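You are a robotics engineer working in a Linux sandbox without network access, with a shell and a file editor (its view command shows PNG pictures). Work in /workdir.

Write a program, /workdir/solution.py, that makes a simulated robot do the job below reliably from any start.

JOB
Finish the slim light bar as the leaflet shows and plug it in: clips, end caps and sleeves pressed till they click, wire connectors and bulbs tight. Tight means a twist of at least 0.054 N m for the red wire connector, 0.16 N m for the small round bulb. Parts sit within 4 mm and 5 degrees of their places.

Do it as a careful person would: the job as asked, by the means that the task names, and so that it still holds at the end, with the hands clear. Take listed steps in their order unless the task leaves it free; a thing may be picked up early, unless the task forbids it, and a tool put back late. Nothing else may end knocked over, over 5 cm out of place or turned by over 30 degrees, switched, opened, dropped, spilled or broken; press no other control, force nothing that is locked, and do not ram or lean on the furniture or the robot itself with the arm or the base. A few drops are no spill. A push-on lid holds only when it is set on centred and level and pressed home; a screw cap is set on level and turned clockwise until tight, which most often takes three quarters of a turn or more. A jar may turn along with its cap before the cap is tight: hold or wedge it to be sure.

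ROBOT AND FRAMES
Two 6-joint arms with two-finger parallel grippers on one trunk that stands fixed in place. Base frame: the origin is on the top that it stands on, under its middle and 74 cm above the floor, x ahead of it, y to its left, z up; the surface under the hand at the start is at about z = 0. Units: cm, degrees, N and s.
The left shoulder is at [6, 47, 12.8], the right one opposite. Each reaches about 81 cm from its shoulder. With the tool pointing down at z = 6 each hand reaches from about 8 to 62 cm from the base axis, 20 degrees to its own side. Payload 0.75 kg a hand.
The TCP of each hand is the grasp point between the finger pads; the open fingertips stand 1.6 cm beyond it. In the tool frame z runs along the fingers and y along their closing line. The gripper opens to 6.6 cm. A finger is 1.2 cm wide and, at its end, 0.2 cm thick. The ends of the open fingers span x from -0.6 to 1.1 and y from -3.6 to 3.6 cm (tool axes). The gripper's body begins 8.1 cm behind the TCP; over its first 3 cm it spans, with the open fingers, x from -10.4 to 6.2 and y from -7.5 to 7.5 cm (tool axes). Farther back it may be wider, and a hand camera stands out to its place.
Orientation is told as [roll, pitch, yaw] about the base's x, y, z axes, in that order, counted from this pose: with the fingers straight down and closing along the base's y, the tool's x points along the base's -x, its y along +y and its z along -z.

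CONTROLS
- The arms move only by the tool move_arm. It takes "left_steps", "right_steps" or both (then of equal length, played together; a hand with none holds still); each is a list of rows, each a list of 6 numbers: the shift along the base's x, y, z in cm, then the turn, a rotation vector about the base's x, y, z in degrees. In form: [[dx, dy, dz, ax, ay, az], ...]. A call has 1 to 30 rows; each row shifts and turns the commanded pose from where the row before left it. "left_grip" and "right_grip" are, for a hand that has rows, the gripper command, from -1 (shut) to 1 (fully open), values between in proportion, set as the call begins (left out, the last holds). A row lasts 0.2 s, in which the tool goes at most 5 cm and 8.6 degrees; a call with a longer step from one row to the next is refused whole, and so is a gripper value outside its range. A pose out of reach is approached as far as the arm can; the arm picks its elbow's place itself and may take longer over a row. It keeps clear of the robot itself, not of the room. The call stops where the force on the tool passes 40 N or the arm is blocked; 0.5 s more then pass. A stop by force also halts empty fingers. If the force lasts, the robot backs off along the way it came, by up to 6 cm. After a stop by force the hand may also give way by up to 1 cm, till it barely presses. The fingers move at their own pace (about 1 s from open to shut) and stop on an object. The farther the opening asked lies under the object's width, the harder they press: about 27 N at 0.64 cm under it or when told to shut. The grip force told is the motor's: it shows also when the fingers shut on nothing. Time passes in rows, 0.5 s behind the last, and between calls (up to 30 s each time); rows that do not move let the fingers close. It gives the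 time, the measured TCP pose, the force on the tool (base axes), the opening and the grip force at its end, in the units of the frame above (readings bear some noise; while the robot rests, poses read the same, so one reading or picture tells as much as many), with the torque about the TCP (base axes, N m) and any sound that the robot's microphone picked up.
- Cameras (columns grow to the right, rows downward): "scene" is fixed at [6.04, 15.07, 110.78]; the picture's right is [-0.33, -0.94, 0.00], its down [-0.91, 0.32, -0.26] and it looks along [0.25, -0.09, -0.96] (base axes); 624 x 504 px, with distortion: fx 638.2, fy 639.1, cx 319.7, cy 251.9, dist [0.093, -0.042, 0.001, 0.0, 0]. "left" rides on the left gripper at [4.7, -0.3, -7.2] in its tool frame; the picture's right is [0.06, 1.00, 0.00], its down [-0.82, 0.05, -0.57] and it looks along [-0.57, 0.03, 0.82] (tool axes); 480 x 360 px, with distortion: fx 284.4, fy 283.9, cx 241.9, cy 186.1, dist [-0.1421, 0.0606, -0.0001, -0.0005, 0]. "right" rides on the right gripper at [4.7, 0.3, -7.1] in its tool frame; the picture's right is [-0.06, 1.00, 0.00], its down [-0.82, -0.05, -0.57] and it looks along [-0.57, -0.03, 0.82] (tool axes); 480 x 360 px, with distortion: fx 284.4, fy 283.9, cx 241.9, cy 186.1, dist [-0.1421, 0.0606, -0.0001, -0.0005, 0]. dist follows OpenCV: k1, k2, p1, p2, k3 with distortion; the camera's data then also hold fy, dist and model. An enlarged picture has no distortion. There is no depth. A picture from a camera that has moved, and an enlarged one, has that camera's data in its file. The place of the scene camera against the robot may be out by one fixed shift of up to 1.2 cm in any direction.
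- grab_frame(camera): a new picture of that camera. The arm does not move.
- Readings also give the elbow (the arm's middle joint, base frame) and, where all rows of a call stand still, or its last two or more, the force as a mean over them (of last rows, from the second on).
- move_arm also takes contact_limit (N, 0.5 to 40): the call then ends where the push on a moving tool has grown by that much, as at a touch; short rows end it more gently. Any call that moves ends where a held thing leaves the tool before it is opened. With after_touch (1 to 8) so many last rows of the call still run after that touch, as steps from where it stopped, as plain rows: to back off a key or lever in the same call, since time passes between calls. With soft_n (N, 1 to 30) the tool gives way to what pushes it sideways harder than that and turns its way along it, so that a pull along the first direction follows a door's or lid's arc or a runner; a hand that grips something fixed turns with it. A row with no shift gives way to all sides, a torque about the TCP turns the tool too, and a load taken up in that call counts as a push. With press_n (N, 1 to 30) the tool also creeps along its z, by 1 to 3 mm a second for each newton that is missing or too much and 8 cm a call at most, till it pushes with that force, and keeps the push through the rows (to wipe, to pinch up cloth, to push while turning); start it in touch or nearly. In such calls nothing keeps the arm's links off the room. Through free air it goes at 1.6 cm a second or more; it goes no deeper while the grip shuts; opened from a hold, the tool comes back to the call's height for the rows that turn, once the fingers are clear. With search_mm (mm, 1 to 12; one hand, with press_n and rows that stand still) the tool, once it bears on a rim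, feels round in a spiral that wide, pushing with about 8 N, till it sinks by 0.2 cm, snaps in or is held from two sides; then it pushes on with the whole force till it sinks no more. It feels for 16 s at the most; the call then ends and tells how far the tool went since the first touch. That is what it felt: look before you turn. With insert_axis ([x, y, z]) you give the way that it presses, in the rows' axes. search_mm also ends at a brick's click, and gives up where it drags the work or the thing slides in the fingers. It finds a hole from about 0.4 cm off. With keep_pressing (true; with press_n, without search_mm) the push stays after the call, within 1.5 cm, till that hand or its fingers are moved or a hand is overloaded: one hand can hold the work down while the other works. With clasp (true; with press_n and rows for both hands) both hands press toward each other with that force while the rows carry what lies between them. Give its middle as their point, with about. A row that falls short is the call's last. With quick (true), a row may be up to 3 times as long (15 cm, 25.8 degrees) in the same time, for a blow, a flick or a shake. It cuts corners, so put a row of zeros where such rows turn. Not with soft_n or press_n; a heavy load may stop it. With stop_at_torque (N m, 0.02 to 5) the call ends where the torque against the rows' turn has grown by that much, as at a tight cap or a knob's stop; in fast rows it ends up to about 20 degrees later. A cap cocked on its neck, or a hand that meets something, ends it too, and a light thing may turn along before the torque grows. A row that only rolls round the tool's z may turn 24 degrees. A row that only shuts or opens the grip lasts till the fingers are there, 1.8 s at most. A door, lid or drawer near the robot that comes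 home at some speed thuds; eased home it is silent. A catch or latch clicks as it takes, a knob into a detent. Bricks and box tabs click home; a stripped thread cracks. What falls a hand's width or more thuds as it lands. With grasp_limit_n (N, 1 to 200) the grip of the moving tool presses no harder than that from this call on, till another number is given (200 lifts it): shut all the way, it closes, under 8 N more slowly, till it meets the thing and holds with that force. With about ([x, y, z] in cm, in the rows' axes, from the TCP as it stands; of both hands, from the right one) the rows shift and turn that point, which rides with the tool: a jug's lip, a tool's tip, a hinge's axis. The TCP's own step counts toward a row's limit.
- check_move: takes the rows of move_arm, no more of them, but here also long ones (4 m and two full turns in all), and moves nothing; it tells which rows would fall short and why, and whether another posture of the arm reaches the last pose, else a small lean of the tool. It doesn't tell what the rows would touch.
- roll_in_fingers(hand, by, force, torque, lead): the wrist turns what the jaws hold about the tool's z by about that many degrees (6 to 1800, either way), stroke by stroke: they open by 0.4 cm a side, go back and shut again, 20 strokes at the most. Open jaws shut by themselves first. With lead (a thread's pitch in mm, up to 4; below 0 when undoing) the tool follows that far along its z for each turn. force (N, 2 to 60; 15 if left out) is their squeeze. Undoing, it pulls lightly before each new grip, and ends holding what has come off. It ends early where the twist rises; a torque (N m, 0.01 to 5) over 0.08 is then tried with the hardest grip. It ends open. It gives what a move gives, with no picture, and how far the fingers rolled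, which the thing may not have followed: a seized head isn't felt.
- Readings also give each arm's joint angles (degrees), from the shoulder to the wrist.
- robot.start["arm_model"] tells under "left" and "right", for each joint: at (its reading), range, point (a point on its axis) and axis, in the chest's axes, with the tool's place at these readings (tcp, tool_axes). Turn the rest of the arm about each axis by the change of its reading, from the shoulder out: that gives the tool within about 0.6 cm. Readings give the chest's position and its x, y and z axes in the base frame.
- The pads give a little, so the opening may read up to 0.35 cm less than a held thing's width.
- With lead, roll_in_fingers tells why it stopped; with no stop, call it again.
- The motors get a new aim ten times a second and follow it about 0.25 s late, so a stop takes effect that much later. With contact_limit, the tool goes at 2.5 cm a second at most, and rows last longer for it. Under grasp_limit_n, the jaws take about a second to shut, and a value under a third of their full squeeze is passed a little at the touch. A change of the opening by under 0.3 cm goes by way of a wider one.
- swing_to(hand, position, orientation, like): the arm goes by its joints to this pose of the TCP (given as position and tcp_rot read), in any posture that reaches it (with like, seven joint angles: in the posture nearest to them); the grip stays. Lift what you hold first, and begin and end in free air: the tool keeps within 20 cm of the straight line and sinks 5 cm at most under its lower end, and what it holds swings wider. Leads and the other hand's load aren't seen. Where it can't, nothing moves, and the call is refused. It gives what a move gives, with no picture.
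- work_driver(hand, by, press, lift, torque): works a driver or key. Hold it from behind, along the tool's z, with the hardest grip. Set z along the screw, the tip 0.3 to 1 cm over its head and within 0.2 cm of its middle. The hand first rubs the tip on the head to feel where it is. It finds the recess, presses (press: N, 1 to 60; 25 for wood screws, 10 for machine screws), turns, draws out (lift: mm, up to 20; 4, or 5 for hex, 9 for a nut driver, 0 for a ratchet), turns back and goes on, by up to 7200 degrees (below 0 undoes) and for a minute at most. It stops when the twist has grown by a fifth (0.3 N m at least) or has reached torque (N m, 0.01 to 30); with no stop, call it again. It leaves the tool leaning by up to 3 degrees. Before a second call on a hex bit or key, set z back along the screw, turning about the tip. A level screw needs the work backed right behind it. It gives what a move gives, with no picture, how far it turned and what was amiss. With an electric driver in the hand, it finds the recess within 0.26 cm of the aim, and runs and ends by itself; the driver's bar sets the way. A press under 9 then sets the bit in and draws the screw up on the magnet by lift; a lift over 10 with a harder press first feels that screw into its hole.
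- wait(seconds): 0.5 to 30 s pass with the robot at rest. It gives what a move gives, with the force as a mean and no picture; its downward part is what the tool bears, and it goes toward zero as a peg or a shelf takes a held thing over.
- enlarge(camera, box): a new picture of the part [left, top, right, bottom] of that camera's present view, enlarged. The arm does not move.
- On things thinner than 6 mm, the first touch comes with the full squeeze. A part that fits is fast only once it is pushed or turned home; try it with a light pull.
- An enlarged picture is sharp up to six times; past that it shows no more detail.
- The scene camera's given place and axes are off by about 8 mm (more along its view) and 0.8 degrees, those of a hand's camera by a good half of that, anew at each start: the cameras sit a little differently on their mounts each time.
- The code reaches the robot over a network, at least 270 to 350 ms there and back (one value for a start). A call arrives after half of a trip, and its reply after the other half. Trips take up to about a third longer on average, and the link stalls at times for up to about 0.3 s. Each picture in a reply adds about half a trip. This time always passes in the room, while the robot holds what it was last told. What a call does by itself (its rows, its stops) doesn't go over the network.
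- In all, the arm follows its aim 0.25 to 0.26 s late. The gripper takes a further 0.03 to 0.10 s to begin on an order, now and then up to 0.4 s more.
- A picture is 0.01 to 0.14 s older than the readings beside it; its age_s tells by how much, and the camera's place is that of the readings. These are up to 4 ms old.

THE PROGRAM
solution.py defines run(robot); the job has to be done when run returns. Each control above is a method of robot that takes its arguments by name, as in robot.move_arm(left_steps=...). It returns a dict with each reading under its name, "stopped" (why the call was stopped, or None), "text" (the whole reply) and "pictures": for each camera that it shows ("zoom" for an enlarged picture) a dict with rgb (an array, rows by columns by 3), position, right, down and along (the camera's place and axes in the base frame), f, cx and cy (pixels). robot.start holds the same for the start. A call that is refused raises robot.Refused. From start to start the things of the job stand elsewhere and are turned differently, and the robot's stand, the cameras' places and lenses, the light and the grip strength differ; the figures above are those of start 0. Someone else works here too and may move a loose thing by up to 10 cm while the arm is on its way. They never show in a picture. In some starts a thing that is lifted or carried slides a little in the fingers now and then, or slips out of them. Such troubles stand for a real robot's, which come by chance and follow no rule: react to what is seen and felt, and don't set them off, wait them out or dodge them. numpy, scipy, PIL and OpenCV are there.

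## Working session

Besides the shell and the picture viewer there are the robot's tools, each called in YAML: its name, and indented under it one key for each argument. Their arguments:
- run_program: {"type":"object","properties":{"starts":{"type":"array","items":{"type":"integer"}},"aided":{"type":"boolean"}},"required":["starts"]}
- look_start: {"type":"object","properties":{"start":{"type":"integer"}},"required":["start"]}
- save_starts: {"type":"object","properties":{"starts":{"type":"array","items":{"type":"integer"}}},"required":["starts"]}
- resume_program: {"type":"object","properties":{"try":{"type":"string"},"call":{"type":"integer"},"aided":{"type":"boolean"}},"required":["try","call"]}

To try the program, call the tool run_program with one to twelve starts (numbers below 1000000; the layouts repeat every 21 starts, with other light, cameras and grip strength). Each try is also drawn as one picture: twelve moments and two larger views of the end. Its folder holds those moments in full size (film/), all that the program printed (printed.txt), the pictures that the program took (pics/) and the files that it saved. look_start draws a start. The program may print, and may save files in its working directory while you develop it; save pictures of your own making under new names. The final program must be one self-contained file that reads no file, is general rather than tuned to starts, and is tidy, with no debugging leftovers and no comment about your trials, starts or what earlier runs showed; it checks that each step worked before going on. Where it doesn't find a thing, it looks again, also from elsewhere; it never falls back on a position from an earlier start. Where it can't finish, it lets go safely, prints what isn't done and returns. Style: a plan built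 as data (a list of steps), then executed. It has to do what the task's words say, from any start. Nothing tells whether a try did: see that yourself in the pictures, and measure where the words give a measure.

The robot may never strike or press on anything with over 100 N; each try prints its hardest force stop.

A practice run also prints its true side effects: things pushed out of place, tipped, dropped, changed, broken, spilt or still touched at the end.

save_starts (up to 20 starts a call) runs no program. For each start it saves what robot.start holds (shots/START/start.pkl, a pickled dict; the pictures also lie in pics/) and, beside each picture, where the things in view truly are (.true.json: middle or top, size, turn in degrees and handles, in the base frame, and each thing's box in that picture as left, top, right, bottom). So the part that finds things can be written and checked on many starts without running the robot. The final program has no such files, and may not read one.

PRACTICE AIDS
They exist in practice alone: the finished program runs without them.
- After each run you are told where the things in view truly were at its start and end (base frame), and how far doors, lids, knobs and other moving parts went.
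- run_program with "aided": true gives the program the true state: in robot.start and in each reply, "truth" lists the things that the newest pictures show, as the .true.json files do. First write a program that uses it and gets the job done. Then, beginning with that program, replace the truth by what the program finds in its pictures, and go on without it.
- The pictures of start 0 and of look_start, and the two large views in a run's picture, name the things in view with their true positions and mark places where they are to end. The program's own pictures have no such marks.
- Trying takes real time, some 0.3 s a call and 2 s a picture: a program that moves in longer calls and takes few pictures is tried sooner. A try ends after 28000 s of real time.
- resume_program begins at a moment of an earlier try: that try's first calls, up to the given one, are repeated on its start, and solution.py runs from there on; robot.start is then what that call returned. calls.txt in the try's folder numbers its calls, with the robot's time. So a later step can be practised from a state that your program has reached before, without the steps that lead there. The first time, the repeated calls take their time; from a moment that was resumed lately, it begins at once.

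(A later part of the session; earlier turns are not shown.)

View /workdir/runs/054_start55/film.png

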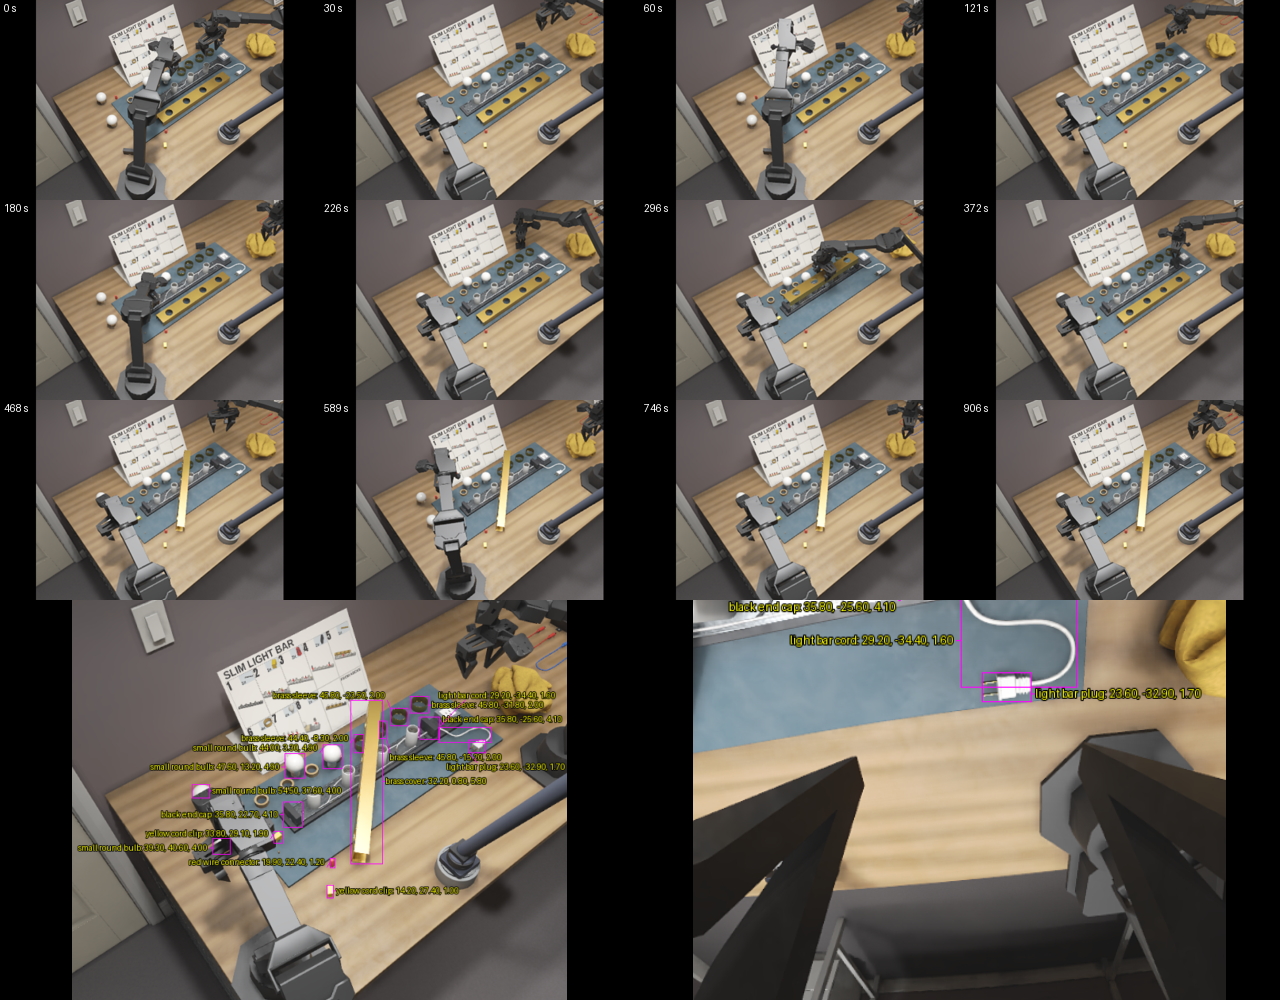

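```bash
cd /workdir/dev; ls; wc -l [0-9]*.py; cat 70_job.py
```

```text
00_head.py
10_geom.py
20_solids.py
30_fit.py
40_models.py
45_kinds.py
50_arm.py
55_bar.py
60_table.py
65_grasp.py
68_plan.py
70_job.py
80_run.py
a.log
b.log
ba.py
bak5
bak6
base0.py
chk_all.pkl
devrun.py
ds.py
ds0.pkl
ds1.pkl
ds11.pkl
ds15.pkl
ds16.pkl
ds19.pkl
ds5.pkl
ds6.pkl
ds9.pkl
dv.py
e1.py
e10.py
e11.py
e12.py
e13.py
e14.py
e15.py
e16.py
e17.py
e18.py
e19.py
e2.py
e20.py
e21.py
e22.py
e23.py
e24.py
e3.py
e4.py
e5.py
e6.py
e7.py
e8.py
e9.py
ed.py
fit_bulb.pkl
fit_cap.pkl
fit_clip.pkl
fit_connector.pkl
fit_cover.pkl
fit_plug.pkl
fit_sleeve.pkl
full.py
hd.py
hd_conn.pkl
hits.pkl
kin0.py
lag.pkl
lib.py
mk.sh
o1.txt
o2.txt
o_041_start1.txt
o_041_start16.txt
o_041_start7.txt
old_70_job.txt
p10.py
p8.py
p9.py
plot.py
r_041_start16_left.pkl
r_041_start16_right.pkl
r_041_start1_left.pkl
r_041_start1_right.pkl
r_041_start7_left.pkl
r_041_start7_right.pkl
res.py
sh.py
t.py
t1.py
t10.py
t11.py
t12.py
t13.py
t14.py
t15.py
t16.py
t17.py
t18.py
t19.py
t2.py
t20.py
t21.py
t22.py
t23.py
t24.py
t25.py
t26.py
t27.py
t28.py
t29.py
t3.py
t30.py
t31.py
t32.py
t33.py
t34.py
t35.py
t36.py
t37.py
t38.py
t39.py
t4.py
t40.py
t41.py
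t42.py
t43.py
t44.py
t45.py
t46.py
t47.py
t48.py
t49.py
t5.py
t50.py
t51.py
t52.py
t53.py
t54.py
t55.py
t56.py
t6.py
t7.py
t8.py
t9.py
tri.py
   20 00_head.py
   97 10_geom.py
  163 20_solids.py
  233 30_fit.py
   63 40_models.py
   56 45_kinds.py
  305 50_arm.py
   41 55_bar.py
  207 60_table.py
  134 65_grasp.py
   30 68_plan.py
  549 70_job.py
   16 80_run.py
 1914 total


# ---------------------------------------------------------------- looking and getting about

BAR = placed(BOARD + FRAME + CHANNEL)
VIEWS = [(44, 32, 34, 60), (40, 32, 30, 30), (40, 24, 34, 0), (36, 20, 34, -135), (36, 20, 30, -165), (32, 24, 34, -180)]
PARK = (20, 45, 24, 0)


def view_pose(arm, x, y, z, yaw):
    """A pose with the fingers down, in the robot's base; mirrored for the right arm."""
    return pose((x, arm.sign * y, z), turn_z(arm.sign * yaw) @ DOWN)


class Observer:
    """Keeps track of the bar, the hands and the parts."""

    def __init__(self, robot):
        self.arms = [Arm(robot, side) for side in ("left", "right")]
        self.table = None
        self.random = np.random.default_rng(0)

    def swing(self, arm, view):
        arm.follow(eased(arm.q, arm.linkage.joints(view_pose(arm, *view)), arm.linkage))

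    def other_views(self):
        return VIEWS + self.random.uniform((-10, -4, -6, -4), (0, 12, -2, 12), np.shape(VIEWS))

    def survey(self, views):
        """Looks over the table with both hands, finds the bar and learns where each hand truly is."""
        sets = {}
        self.swing(self.arms[0], PARK)
        for arm in self.arms[::-1]:
            sets[arm], arm.calibration = [], None
            for view in views:
                self.swing(arm, view)
                sets[arm].append(arm.look())
            if arm is self.arms[1]:
                self.swing(arm, PARK)
        pictures = [picture for own in sets.values() for picture in own]
        base = inverse(rough_bar(pictures))
        for arm, own in sets.items():
            self.calibrate(arm, own, base)
        self.table = Table(self.arms[0].calibration.base(), [arm.linkage.shoulder for arm in self.arms])
        self.table.find_leaflet(pictures)
        self.table.find_clutter(pictures)
        for kind in KINDS:
            self.table.find(kind, pictures)
        LOG("survey", PARTS(self))

    def calibrate(self, arm, pictures, base):
        known = arm.calibration = Calibration(arm.linkage, arm.told_mount, base)
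        known.learn(None, fit_model([(picture, known.mount()) for picture in pictures], finger_outline(arm.gap),
                                    np.eye(4), known.doubt(None)))
        for picture in pictures:
            picture.screens = moved(fingers(arm.gap), inverse(known.mount()))
        for picture in sorted(pictures, key=lambda p: -Outline(p, BAR, inverse(known.camera(p.q))).weights.sum()):
            fit = fit_model([(picture, known.camera(picture.q))], BAR, np.eye(4), known.doubt(picture.q))
            LOG("   bar %.2f/%.0f/%.1f" % (fit.quality, fit.support, fit.strain))
            if fit.quality > 0.5 and fit.support > 40 and (fit.strain < 2.5 or len(known.records) < 3):
                known.learn(picture.q, fit)
        if len(known.records) < 3:
            raise Trouble("the bar was not found")
        for picture in pictures:
            picture.camera = known.camera(picture.q)
        arm.tints = surface_tints(pictures)
        for picture in pictures:
            picture.tints = arm.tints

    def observe(self, arm):
        """A picture. What it shows of the bar goes into the calibration and sets the camera's pose."""
        picture = arm.look()
        known, things, sights = arm.calibration, self.table.things(), [(picture, picture.camera)]
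        fit = fit_model(sights, BAR, np.eye(4), known.doubt(arm.q, (0.08, 0.2)), things, count=0)
        if fit.quality < 0.6:
            wide = fit_model(sights, BAR, np.eye(4), known.doubt(arm.q, (0.3, 0.5)), things, count=2)
            LOG("   bar narrow %.2f wide %.2f" % (fit.quality, wide.quality))
            fit = wide if wide.quality > fit.quality + 0.1 else fit
        LOG("   bar %.2f/%.0f/%.1f" % (fit.quality, fit.support, fit.strain),
            step_to(inverse(fit.frame) @ arm.tool, arm.tool))
        SHOW("bar", picture, BAR, inverse(picture.camera) @ fit.frame, things)
        if fit.quality > 0.45 and fit.support > 40:
            known.anchor(arm.q, fit)
            picture.camera = known.camera(arm.q)
        return picture

    def park(self, arm):
        parked = arm.calibration.base() @ view_pose(arm, *PARK)
        if length(arm.tool[:3, 3] - parked[:3, 3]) > 8:
            arm.follow(way_to(arm, Relief(self.table.model()), parked))

    def travel(self, arm, goal, gap=None):
        for other in self.arms:
            other.calibration.local = np.eye(4)
            if other is not arm:
                self.park(other)
        arm.follow(way_to(arm, Relief(self.table.model()), goal), gap=gap)

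    def sight(self, arm, part):
        """Finds a loose part anew in a close picture."""
        picture = self.observe(arm)
        seen = self.table.judge(part.kind, [picture], self.table.model([part])[1:], part.frame)
        LOG("   sight %.2f" % seen.trust, step_to(seen.frame, part.frame), TRUTH(self, part, seen.frame))
        SHOW("sight", picture, part.kind.model, inverse(picture.camera) @ seen.frame)
        if seen.trust < 0.3:
            part.state = "lost"
            raise Trouble(f"the {part.kind.name} is not where it was")
        part.frame, part.trust = seen.frame, seen.trust

    def feel(self, arm):
        """Measures how the held part lies in the fingers, where it may have slid or turned."""
        picture, kind, mount = self.observe(arm), arm.part.kind, arm.calibration.mount()
        picture.screens = moved(fingers(arm.gap), inverse(mount))
        around = moved(self.table.model(), inverse(arm.tool))

        def fitted(guess, spread, count):
            return fit_model([(picture, mount)], kind.model, guess, adjoint(inverse(guess)) @ np.diag(spread),
                             around, count=count)
        slight = (0.12, 0.04, 0.12, 1, 2, 1)
        fit = fitted(arm.hold, slight, 2 if arm.clearness == 1 else 0)
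        if fit.quality < arm.clearness - 0.07:
            wide = fitted(arm.hold, (0.5, 0.05, 0.5, 2, 10, 2), 3)
            LOG("   feel narrow %.2f wide %.2f" % (fit.quality, wide.quality), step_to(wide.frame, arm.hold))
            if wide.quality > fit.quality + 0.1 and wide.support > 0.9 * fit.support:
                fit = fitted(wide.frame, slight, 0)
        LOG("   feel %.2f/%.0f/%.1f" % (fit.quality, fit.support, fit.strain), step_to(fit.frame, arm.hold),
            TRUTH(self, arm.part, arm.tool @ fit.frame))
        SHOW("feel", picture, kind.model, inverse(mount) @ fit.frame, moved(around, inverse(fit.frame)))
        if fit.extent > 15:  # else it is hidden, and taken to lie as before
            if fit.quality < 0.3:
                raise Trouble(f"the {kind.name} is not seen in the fingers")
            arm.hold, arm.clearness = fit.frame, fit.quality

    def look_around(self, place):
        """Pictures of a place from a few sides."""
        relief, pictures = Relief(self.table.model()), []
        views = [(arm, pose(place, turn_z(yaw) @ turn_y(lean) @ DOWN) @ pose((3.6, 0, -18)))
                 for arm in self.arms for yaw in range(0, 360, 30) for lean in (-30, -15, 0, 15, 30)]
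        costs = [effort(arm, relief, shifted(tool, -3 * Z), Arm.OPEN, 4) for arm, tool in views]
        arm = views[np.argmin(costs)][0]
        for index in np.argsort(costs):
            eye = (views[index][1] @ arm.calibration.mount())[:3, 3]
            if (views[index][0] is arm and costs[index] < 20 and len(pictures) < 3
                    and all(length(eye - picture.camera[:3, 3]) > 8 for picture in pictures)):
                self.travel(arm, views[index][1], Arm.OPEN)
                pictures.append(self.observe(arm))
        return pictures

    def look_over(self):
        """New pictures of the whole table, each time from other places."""
        pictures = []
        for arm, view in product(self.arms, self.other_views()):
            self.travel(arm, arm.calibration.base() @ view_pose(arm, *view), Arm.OPEN)
            pictures.append(self.observe(arm))
        return pictures

    def seek(self, kind):
        """Looks for the missing or doubtful parts of a kind: around where they last were, then everywhere."""
        table = self.table
        lost = table.of(kind, "lost") + [part for part in table.of(kind, "loose") if part.trust < 0.48]
        table.parts = [part for part in table.parts if part not in lost]
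        for part in lost if kind is not COVER else []:  # from near by, one of its holes looks like the next
            pictures = self.look_around(part.middle * (1, 1, 0))
            seen = table.judge(kind, pictures, table.model()[1:], part.frame)
            LOG("seek there", seen.middle, seen.trust)
            if seen.trust > 0.55:
                table.parts.append(seen)
            else:
                table.find(kind, pictures)
                LOG("seek near", [(p.middle, round(p.trust, 2)) for p in table.last])
        if table.missing(kind):
            table.find(kind, self.look_over())
            LOG("seek all", [(p.middle, round(p.trust, 2)) for p in table.last])


# ---------------------------------------------------------------- handling the parts

class Worker(Observer):
    def __init__(self, robot):
        super().__init__(robot)
        self.fitted = {}  # for each step that was begun, its part
        self.finished = set()
        self.unheard = 0  # latches that were pressed again without a click

    def stations(self, relief):
        """Clear, level spots between the arms, the best first."""
        table = self.table
        spots = carry(table.base, list(product(np.arange(11, 32, 1.5), np.arange(-12, 13, 1.5), [0])))
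        spots[:, 2] = table.floors.height(spots)
        level = np.all([table.floors.height(spots + 2.2 * turn_z(a)[:, 0]) == spots[:, 2] for a in range(0, 360, 45)], 0)
        room = sum(relief.height(spots, margin) <= spots[:, 2] + 1 for margin in (3, 4, 5, 6.5, 8))
        cost = np.linalg.norm(spots - carry(table.base, (21, 0, 0)), axis=1) / 5 - room
        return [spots[i] for i in np.argsort(cost) if level[i] and room[i]]

    def route(self, part, step):
        """The first carry toward a part's place. Where that pays, the part is put down on the way: turned, or stood up."""
        kind, relief = part.kind, Relief(self.table.model([part]))
        start = Stop(relief, spins(kind, part.frame))
        onward = [(Stop(relief, spins(kind, pose(step.place)), step.entry + 1), None)]
        best = best_carry(self.arms, kind, start, onward)
        spots = self.stations(relief)[:1] if kind not in (COVER, PLUG) else []
        upright = [kind.resting(*spot, yaw) for spot in spots for yaw in range(0, 180, 30 if kind.turns else 180)]
        if kind is PLUG:  # its cord keeps it beside the outlet
            spots = [(-11, y, BOARD_TOP) for y in (-26, -21)]
        rest = np.argmax([abs(turn(rest)[2] @ part.frame[2, :3]) for rest in kind.rests])
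        as_it_lies = [kind.resting(*spot, yaw, rest) for spot in spots for yaw in range(0, 360, 30)]
        near = [frame for frame in as_it_lies if angle_between(frame[:3, 2], part.frame[:3, 2]) < 65]
        for frames, enough in ((upright, 8), (near, 25), (as_it_lies, 55)):
            if best.cost > enough:
                stops = [Stop(relief, spins(kind, frame)) for frame in frames]
                carries = [best_carry(self.arms, kind, stop, onward, best.cost) for stop in stops]
                onward += [(stop, after) for stop, after in zip(stops, carries) if after.arm]
                best = best_carry(self.arms, kind, start, onward)
        return best

    def pick(self, arm, part, grasp, slack=0.45):
        """Lifts a loose part, which may turn out narrower than the grasp by the slack."""
        arm.shunned.append(part.frame @ grasp.frame)  # till this has worked
        self.travel(arm, within_reach(arm, backed(part.frame @ grasp.frame, 8)), Arm.OPEN)
        self.sight(arm, part)
        top = carry(part.frame, part.kind.points)[:, 2].max()
        tool = part.frame @ grasp.frame
        above = (top + 0.9 - carry(tool, FINGER[:4])[:, 2].min()) / -tool[2, 2]
        arm.follow(arm.line(backed(tool, above)))
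        self.sight(arm, part)
        tool = part.frame @ grasp.frame
        part.state = "lost"  # till the fingers have it
        arm.follow(arm.line(backed(tool, above - 0.5), 0.2), gap=grasp.opening)
        arm.follow(arm.line(tool, 0.5))
        arm.grip(0)
        LOG("   gripped", arm.gap, arm.reply[arm.side + "_grasp_force"], step_to(arm.tool, tool))
        if not -slack < arm.gap - grasp.width < 0.25:
            raise Trouble(f"the fingers missed the {part.kind.name}")
        hold = inverse(arm.tool) @ part.frame
        arm.part, arm.hold, arm.clearness = part, shifted(hold, -carry(hold, part.kind.middle)[1] * Y), 1
        part.state, arm.taken = "held", arm.tool
        arm.follow(arm.line(shifted(arm.tool, 3 * Z)))

    def draw_out(self, part):
        """Takes a part that no proper grasp reaches as if it were round, and leaves it on a clear spot."""
        relief, points = Relief(self.table.model([part])), carry(part.frame, part.kind.points) - part.middle
        width = min(2 * np.linalg.norm(points[:, :2], axis=1).max(), 5.8)
        lump = replace(part.kind, turns=0, grips=[(UPRIGHT, 0.3 * Z, width, 0.9)])
        ends = [(Stop(relief, spins(lump, pose(spot - points[:, 2].min() * Z))), None) for spot in self.stations(relief)[:1]]
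        plan = best_carry(self.arms, lump, Stop(relief, spins(lump, pose(part.middle))), ends)
        LOG("draw out", ROUTE(plan))
        if not plan.arm or part.kind in (COVER, PLUG):
            raise Trouble(f"no way was found to bring the {part.kind.name} to its place")
        arm, end = plan.arm, plan.end @ plan.grasp.frame
        self.pick(arm, part, Grasp(inverse(part.frame) @ plan.start @ plan.grasp.frame, width), width - 0.8)
        self.travel(arm, shifted(end, 2.5 * Z))
        self.observe(arm)
        arm.follow(arm.line(shifted(end, 0.1 * Z), 0.5))
        self.release(arm, "lost")

    def poise(self, arm, goals, height):
        """Brings the held part to stand so high over the easiest of these poses, and gives that pose."""
        cost, goal = Stop(Relief(self.table.model()), goals, height + 0.5).easiest(arm, Grasp(inverse(arm.hold), arm.gap))
        LOG("poise", round(cost, 1), six_of(goal))
        if cost == math.inf:
            raise Trouble(f"the {arm.part.kind.name} lies badly in the fingers")
        self.travel(arm, shifted(goal, (height + 2) * Z) @ inverse(arm.hold))
        for extra in (0.8, 0):
            self.feel(arm)
            arm.follow(arm.line(shifted(goal, (height + extra) * Z) @ inverse(arm.hold), 0.5))
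        self.feel(arm)
        return goal

    def release(self, arm, state, frame=None):
        part = arm.part
        part.frame, part.state, arm.part = arm.held if frame is None else frame, state, None
        self.let_go(arm)

    def let_go(self, arm):
        arm.grip(min(arm.gap + 1.2, Arm.OPEN))
        arm.follow(arm.line(within_reach(arm, backed(arm.tool, 4), 20)))

    def put_down(self, arm, goals):
        goal = self.poise(arm, goals, 0.5)
        arm.push(shifted(goal, -0.1 * Z) @ inverse(arm.hold), 1)
        LOG("   put down", step_to(arm.held, goal), TRUTH(self, arm.part, arm.held))
        self.release(arm, "loose", shifted(arm.held, (goal - arm.held)[2, 3] * Z))

    def fetch(self, step):
        """Picks up the part that is most easily brought to the step's place, and gives the arm that holds it."""
        kind = step.kind
        for _ in range(4):
            self.seek(kind)
            routes = {part: self.route(part, step) for part in self.table.of(kind, "loose")}
            if not routes:
                raise Trouble(f"no {kind.name} was found")
            part = min(routes, key=lambda part: (length((part.middle - step.place)[:2]) > kind.radius + 1, routes[part].cost))
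            first = routes[part]
            LOG("route", kind.name, part.middle, ROUTE(first))
            if not first.arm:
                self.draw_out(part)
                continue
            part.frame = first.start
            self.pick(first.arm, part, first.grasp)
            self.feel(first.arm)
            first.arm.shunned.pop()
            if not first.after:
                return first.arm
            self.put_down(first.arm, spins(kind, first.end))
        raise Trouble(f"the {kind.name} could not be brought to its place")

    def press_home(self, arm, step, goal):
        """Sinks the part bit by bit and pushes harder only when it stalls. Tells whether it got home."""
        level, arm.clicked = 0, False
        for _ in range(20):
            before = arm.held[2, 3] - goal[2, 3]
            arm.push(shifted(goal, (before - np.clip(before, 0.15, 0.55)) * Z) @ inverse(arm.hold), step.pushes[level])
            LOG("push", step.pushes[level], step_to(arm.held, goal), arm.force, arm.clicked)
            if step.clicks and arm.clicked:
                return True
            self.feel(arm)
            miss = step_to(arm.held, goal)
            LOG("felt", miss)
            if length(miss[:2]) > 0.7 or length(miss[3:5]) > 8:
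                return False
            if miss[2] < 0.05 * step.pushes[level] and not step.clicks:
                return True
            if before - miss[2] < 0.15 or miss[2] < 0.15:
                level += 1
                on_rim = miss[2] > max(step.entry - 0.25, 0.35)
                if level == len(step.pushes) or on_rim and step.pushes[level] > 9:
                    return False
        return False

    def set_on(self, arm, step, goal):
        """Leads the cover in between the end caps and over the sockets, then lets it slide down in the fingers.

        Steered all the way down, it would press on an end cap from the side and unlatch it.
        """
        for height in (step.entry - 1.1, 1.5):
            arm.push(shifted(goal, height * Z) @ inverse(arm.hold), 0)
            self.feel(arm)
            miss = step_to(arm.held, goal)
            LOG("set on", miss)
            if length(miss[3:5]) > 1.8 or self.open_latches() > 0:
                return False
        arm.grip(0, 1)
        arm.send(np.zeros((25, 6)))
        arm.hold, arm.clearness = inverse(arm.tool) @ shifted(arm.held, -miss[2] / 2 * Z), 1
        self.feel(arm)
        LOG("slid", step_to(arm.held, goal), arm.gap)
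        if (arm.held - goal)[2, 3] < 0.25 and self.open_latches() <= 0:
            return True
        arm.grip(0)
        return False

    def confirm(self, arm, goal):
        """Pushes on past the click and opens the fingers; again and harder if the latch lets go at that."""
        tool = goal @ inverse(arm.hold)
        for force in (6, 9, 14, 18):
            arm.grip(0)
            arm.push(shifted(tool, -0.15 * Z), force)
            LOG("confirm", force, step_to(arm.held, goal), arm.gap, arm.clicked, TRUTH(self, arm.part, arm.held))
            arm.grip(min(arm.gap + 1.2, Arm.OPEN))
            if arm.clicked:
                return
            arm.follow(arm.line(shifted(tool, 0.1 * Z), 0.2))  # the push may have slid the fingers down
        raise Trouble(f"the {arm.part.kind.name} does not stay latched")

    def insert(self, arm, step):
        for _ in range(4):
            goal = self.poise(arm, spins(step.kind, pose(step.place)), step.entry + 0.3)
            LOG("poised", step_to(arm.held, goal), arm.q)
            if (self.set_on if step.kind is COVER else self.press_home)(arm, step, goal):
                if step.clicks:
                    self.confirm(arm, goal)
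                self.fitted = {other: part for other, part in self.fitted.items() if part is not arm.part} | {step: arm.part}
                self.release(arm, "fitted", goal)
                return
            arm.follow(arm.line(shifted(goal, (step.entry + 1.5) * Z) @ inverse(arm.hold), 0.5))
            self.feel(arm)
            if step.kind is COVER and self.open_latches() > 0:
                break
        raise Trouble(f"the {step.kind.name} did not go home")

    def latching(self):
        return [part for step, part in self.fitted.items() if step.clicks and part.state == "fitted"]

    def open_latches(self):
        return len(self.latching()) - self.unheard - sum(arm.latches for arm in self.arms)

    def press_on(self, part, force):
        """Presses a fitted part with the shut fingertips, if they can get at it and it is still at its place."""
        seat, spot = part.frame, (2.45 * (part.kind is SLEEVE), 0, part.kind.points[:, 2].max())
        tips = Grasp(pose(spot, DOWN) @ pose((-PAD_X, 0, -FINGER[0, 2] - 0.4)), 0)
        stop = Stop(Relief(self.table.model([part])), [turned(seat, yaw * Z) for yaw in range(0, 360, 30)], 2)
        arm = min(self.arms, key=lambda arm: stop.easiest(arm, tips)[0])
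        cost, frame = stop.easiest(arm, tips)
        if cost == math.inf:
            return
        tool = frame @ tips.frame
        self.travel(arm, within_reach(arm, backed(tool, 4)), Arm.OPEN)
        self.sight(arm, part)
        if length(part.middle - carry(seat, part.kind.middle)) > 0.6:
            part.state = "loose"
            return
        part.frame = seat
        arm.follow(arm.line(backed(tool, 1), 0.5), gap=0)
        self.observe(arm)
        arm.follow(arm.line(tool, 0.5))
        arm.push(backed(tool, -0.5), force)
        LOG("press on", part.kind.name, force, step_to(arm.tool, tool), self.open_latches())
        arm.follow(arm.line(backed(tool, 2), 0.5))

    def mend_latches(self, place):
        """Presses on the parts around a place till each latch that was heard to let go has taken again."""
        parts = sorted(self.latching(), key=lambda part: (part.kind is CLIP, length(part.middle - place)))
        for force, part in product((6, 12, 18), parts):
            if self.open_latches() > 0 and part.state == "fitted":
                self.press_on(part, force)
        LOG("latches", self.open_latches(), self.unheard)
        self.unheard += self.open_latches()

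    def gauge(self, arm, part, step):
        """How far a threaded part has sunk below its place. If it is not seen there, it is lost."""
        picture, start = self.observe(arm), pose(step.place)
        fit = fit_model([(picture, picture.camera)], part.kind.model, shifted(start, -step.thread.pitch * Z),
                        np.diag([0.03, 0.03, 0.4, 0.5, 0.5, 0.01]), self.table.model([part]), count=1)
        LOG("   gauge %.2f/%.0f/%.1f" % (fit.quality, fit.support, fit.strain), step_to(fit.frame, start), TRUTH(self, part, fit.frame))
        SHOW("gauge", picture, part.kind.model, inverse(picture.camera) @ fit.frame)
        if fit.quality < 0.3:
            part.state = "lost"
            raise Trouble(f"the {part.kind.name} is not at its place")
        return start[2, 3] - fit.frame[2, 3]

    def tighten(self, part, step, fresh):
        """Screws a part down: a fresh one in long strokes, then in nudges till it bears the twist asked for."""
        thread, (_, touch, width, depth) = step.thread, step.kind.grips[0]
        opening = min(width + 1, Arm.OPEN)

        def grasp_pose(arm, angle):
            tool = pose(step.place + touch + (depth - thread.pitch * np.clip(angle / 360, 0, 2)) * Z, DOWN)
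            return turned(tool, Z * (arm.calibration.joints(tool)[5] + Arm.STROKE))
        arm = min(self.arms, key=lambda arm: max(65 - arm.joints(grasp_pose(arm, 0))[2], 0)
                  + length(arm.tool[:3, 3] - step.place) / 20)
        self.travel(arm, backed(grasp_pose(arm, 0), 4.5), opening)
        sunk = self.gauge(arm, part, step)
        angle, run = (0, thread.run) if fresh else (360 * sunk / thread.pitch, 0)
        arm.follow(arm.line(backed(grasp_pose(arm, angle), 2.8), 0.5))
        self.observe(arm)
        twists = [0, 0]
        for stroke in range(7):
            if stroke:
                arm.grip(opening)
                arm.roll(grasp_pose(arm, angle), -Arm.STROKE, quick=True)
            arm.follow(arm.line(grasp_pose(arm, angle), 0.5))
            arm.grip(0, thread.squeeze)
            LOG("grip", arm.gap, arm.reply[arm.side + "_grasp_force"], step_to(arm.tool, grasp_pose(arm, angle))[:3], TRUTH(self, part, part.frame))
            firm = arm.gap
            if abs(firm - width) > 0.4:
                break
            while arm.q[5] < Arm.STROKE - 12 and arm.gap > firm - 0.17:
                by = min(max(run - angle, 12), Arm.STROKE - arm.q[5])
                angle += by
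                arm.roll(grasp_pose(arm, angle), arm.q[5] + by, 7 if angle < 360 else 3)
                twists.append(arm.twist() - Arm.FRICTION if angle > run - 1 else 0)
                LOG("   twist", round(angle), round(arm.twist(), 3), arm.gap, step_to(arm.tool, grasp_pose(arm, angle))[:3], TRUTH(self, part, part.frame))
                if np.mean(twists[-3:]) > thread.torque and angle > run + 20:
                    self.let_go(arm)
                    if self.gauge(arm, part, step) < thread.pitch:
                        raise Trouble(f"the {step.kind.name} jammed before it was down")
                    part.frame = pose(np.subtract(step.place, 2 * thread.pitch * Z))
                    return
        raise Trouble(f"the {step.kind.name} did not get tight")

    def put_back(self, arm):
        """Lays the held part down where it was taken, also if it cannot be made out in the fingers."""
        try:
            self.put_down(arm, [arm.part.frame])
        except Trouble:
            if arm.gap > 0.5:
                self.travel(arm, shifted(arm.taken, 3 * Z))
                arm.follow(arm.line(shifted(arm.taken, 0.4 * Z), 0.5))
                self.release(arm, "lost")

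    def recover(self):
        """Frees the hands after a mishap."""
        for arm in self.arms if self.table else []:
            with suppress(Trouble):
                if arm.part:
                    arm.grip(0)
                    if arm.gap > 0.5:
                        self.put_back(arm)
            with suppress(Trouble):
                if arm.part:
                    self.release(arm, "lost")
                elif arm.tool[2, 3] < 16:
                    self.let_go(arm)

    def in_place(self, step):
        return step in self.fitted and self.fitted[step].state == "fitted"

    def undone(self, plan):
        return [step for step in plan if step not in self.finished or not self.in_place(step)]

    def perform(self, step):
        self.finished.discard(step)
        fresh = not self.in_place(step)
        if fresh:
            self.insert(self.fetch(step), step)
        if step.thread:
            self.tighten(self.fitted[step], step, fresh)
        self.finished.add(step)

    def attempt(self, action, *arguments):
        """Tells what went wrong, if anything did, once the hands are free again."""
        try:
            action(*arguments)
        except (Trouble, ValueError) as trouble:
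            LOG("TROUBLE", TRACE(trouble))
            self.recover()
            return Trouble(trouble)

    def prepare(self):
        """Finds the bar, if need be from other places, and then every part."""
        for views in (VIEWS, self.other_views(), self.other_views()):
            trouble = self.attempt(self.survey, views)
            if not trouble:
                break
        else:
            raise trouble
        for kind in KINDS:
            self.attempt(self.seek, kind)

    def execute(self, plan):
        """Always works on the first step that is not done, or has come undone."""
        tries = dict.fromkeys(plan, 0)
        while self.undone(plan):
            step = self.undone(plan)[0]
            BEGIN(self, step, tries[step])
            tries[step] += 1
            trouble = self.attempt(self.perform, step)
            for _ in range(3):
                if self.open_latches():
                    self.attempt(self.mend_latches, step.place)
            if step in self.undone(plan) and tries[step] >= 8:
                raise trouble or Trouble(f"the {step.kind.name} does not stay at its place")
            if not trouble:
                for arm in self.arms:
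                    arm.shunned = []

    def withdraw(self):
        for arm in self.arms * 2 if self.table else []:
            self.attempt(self.park, arm)
```

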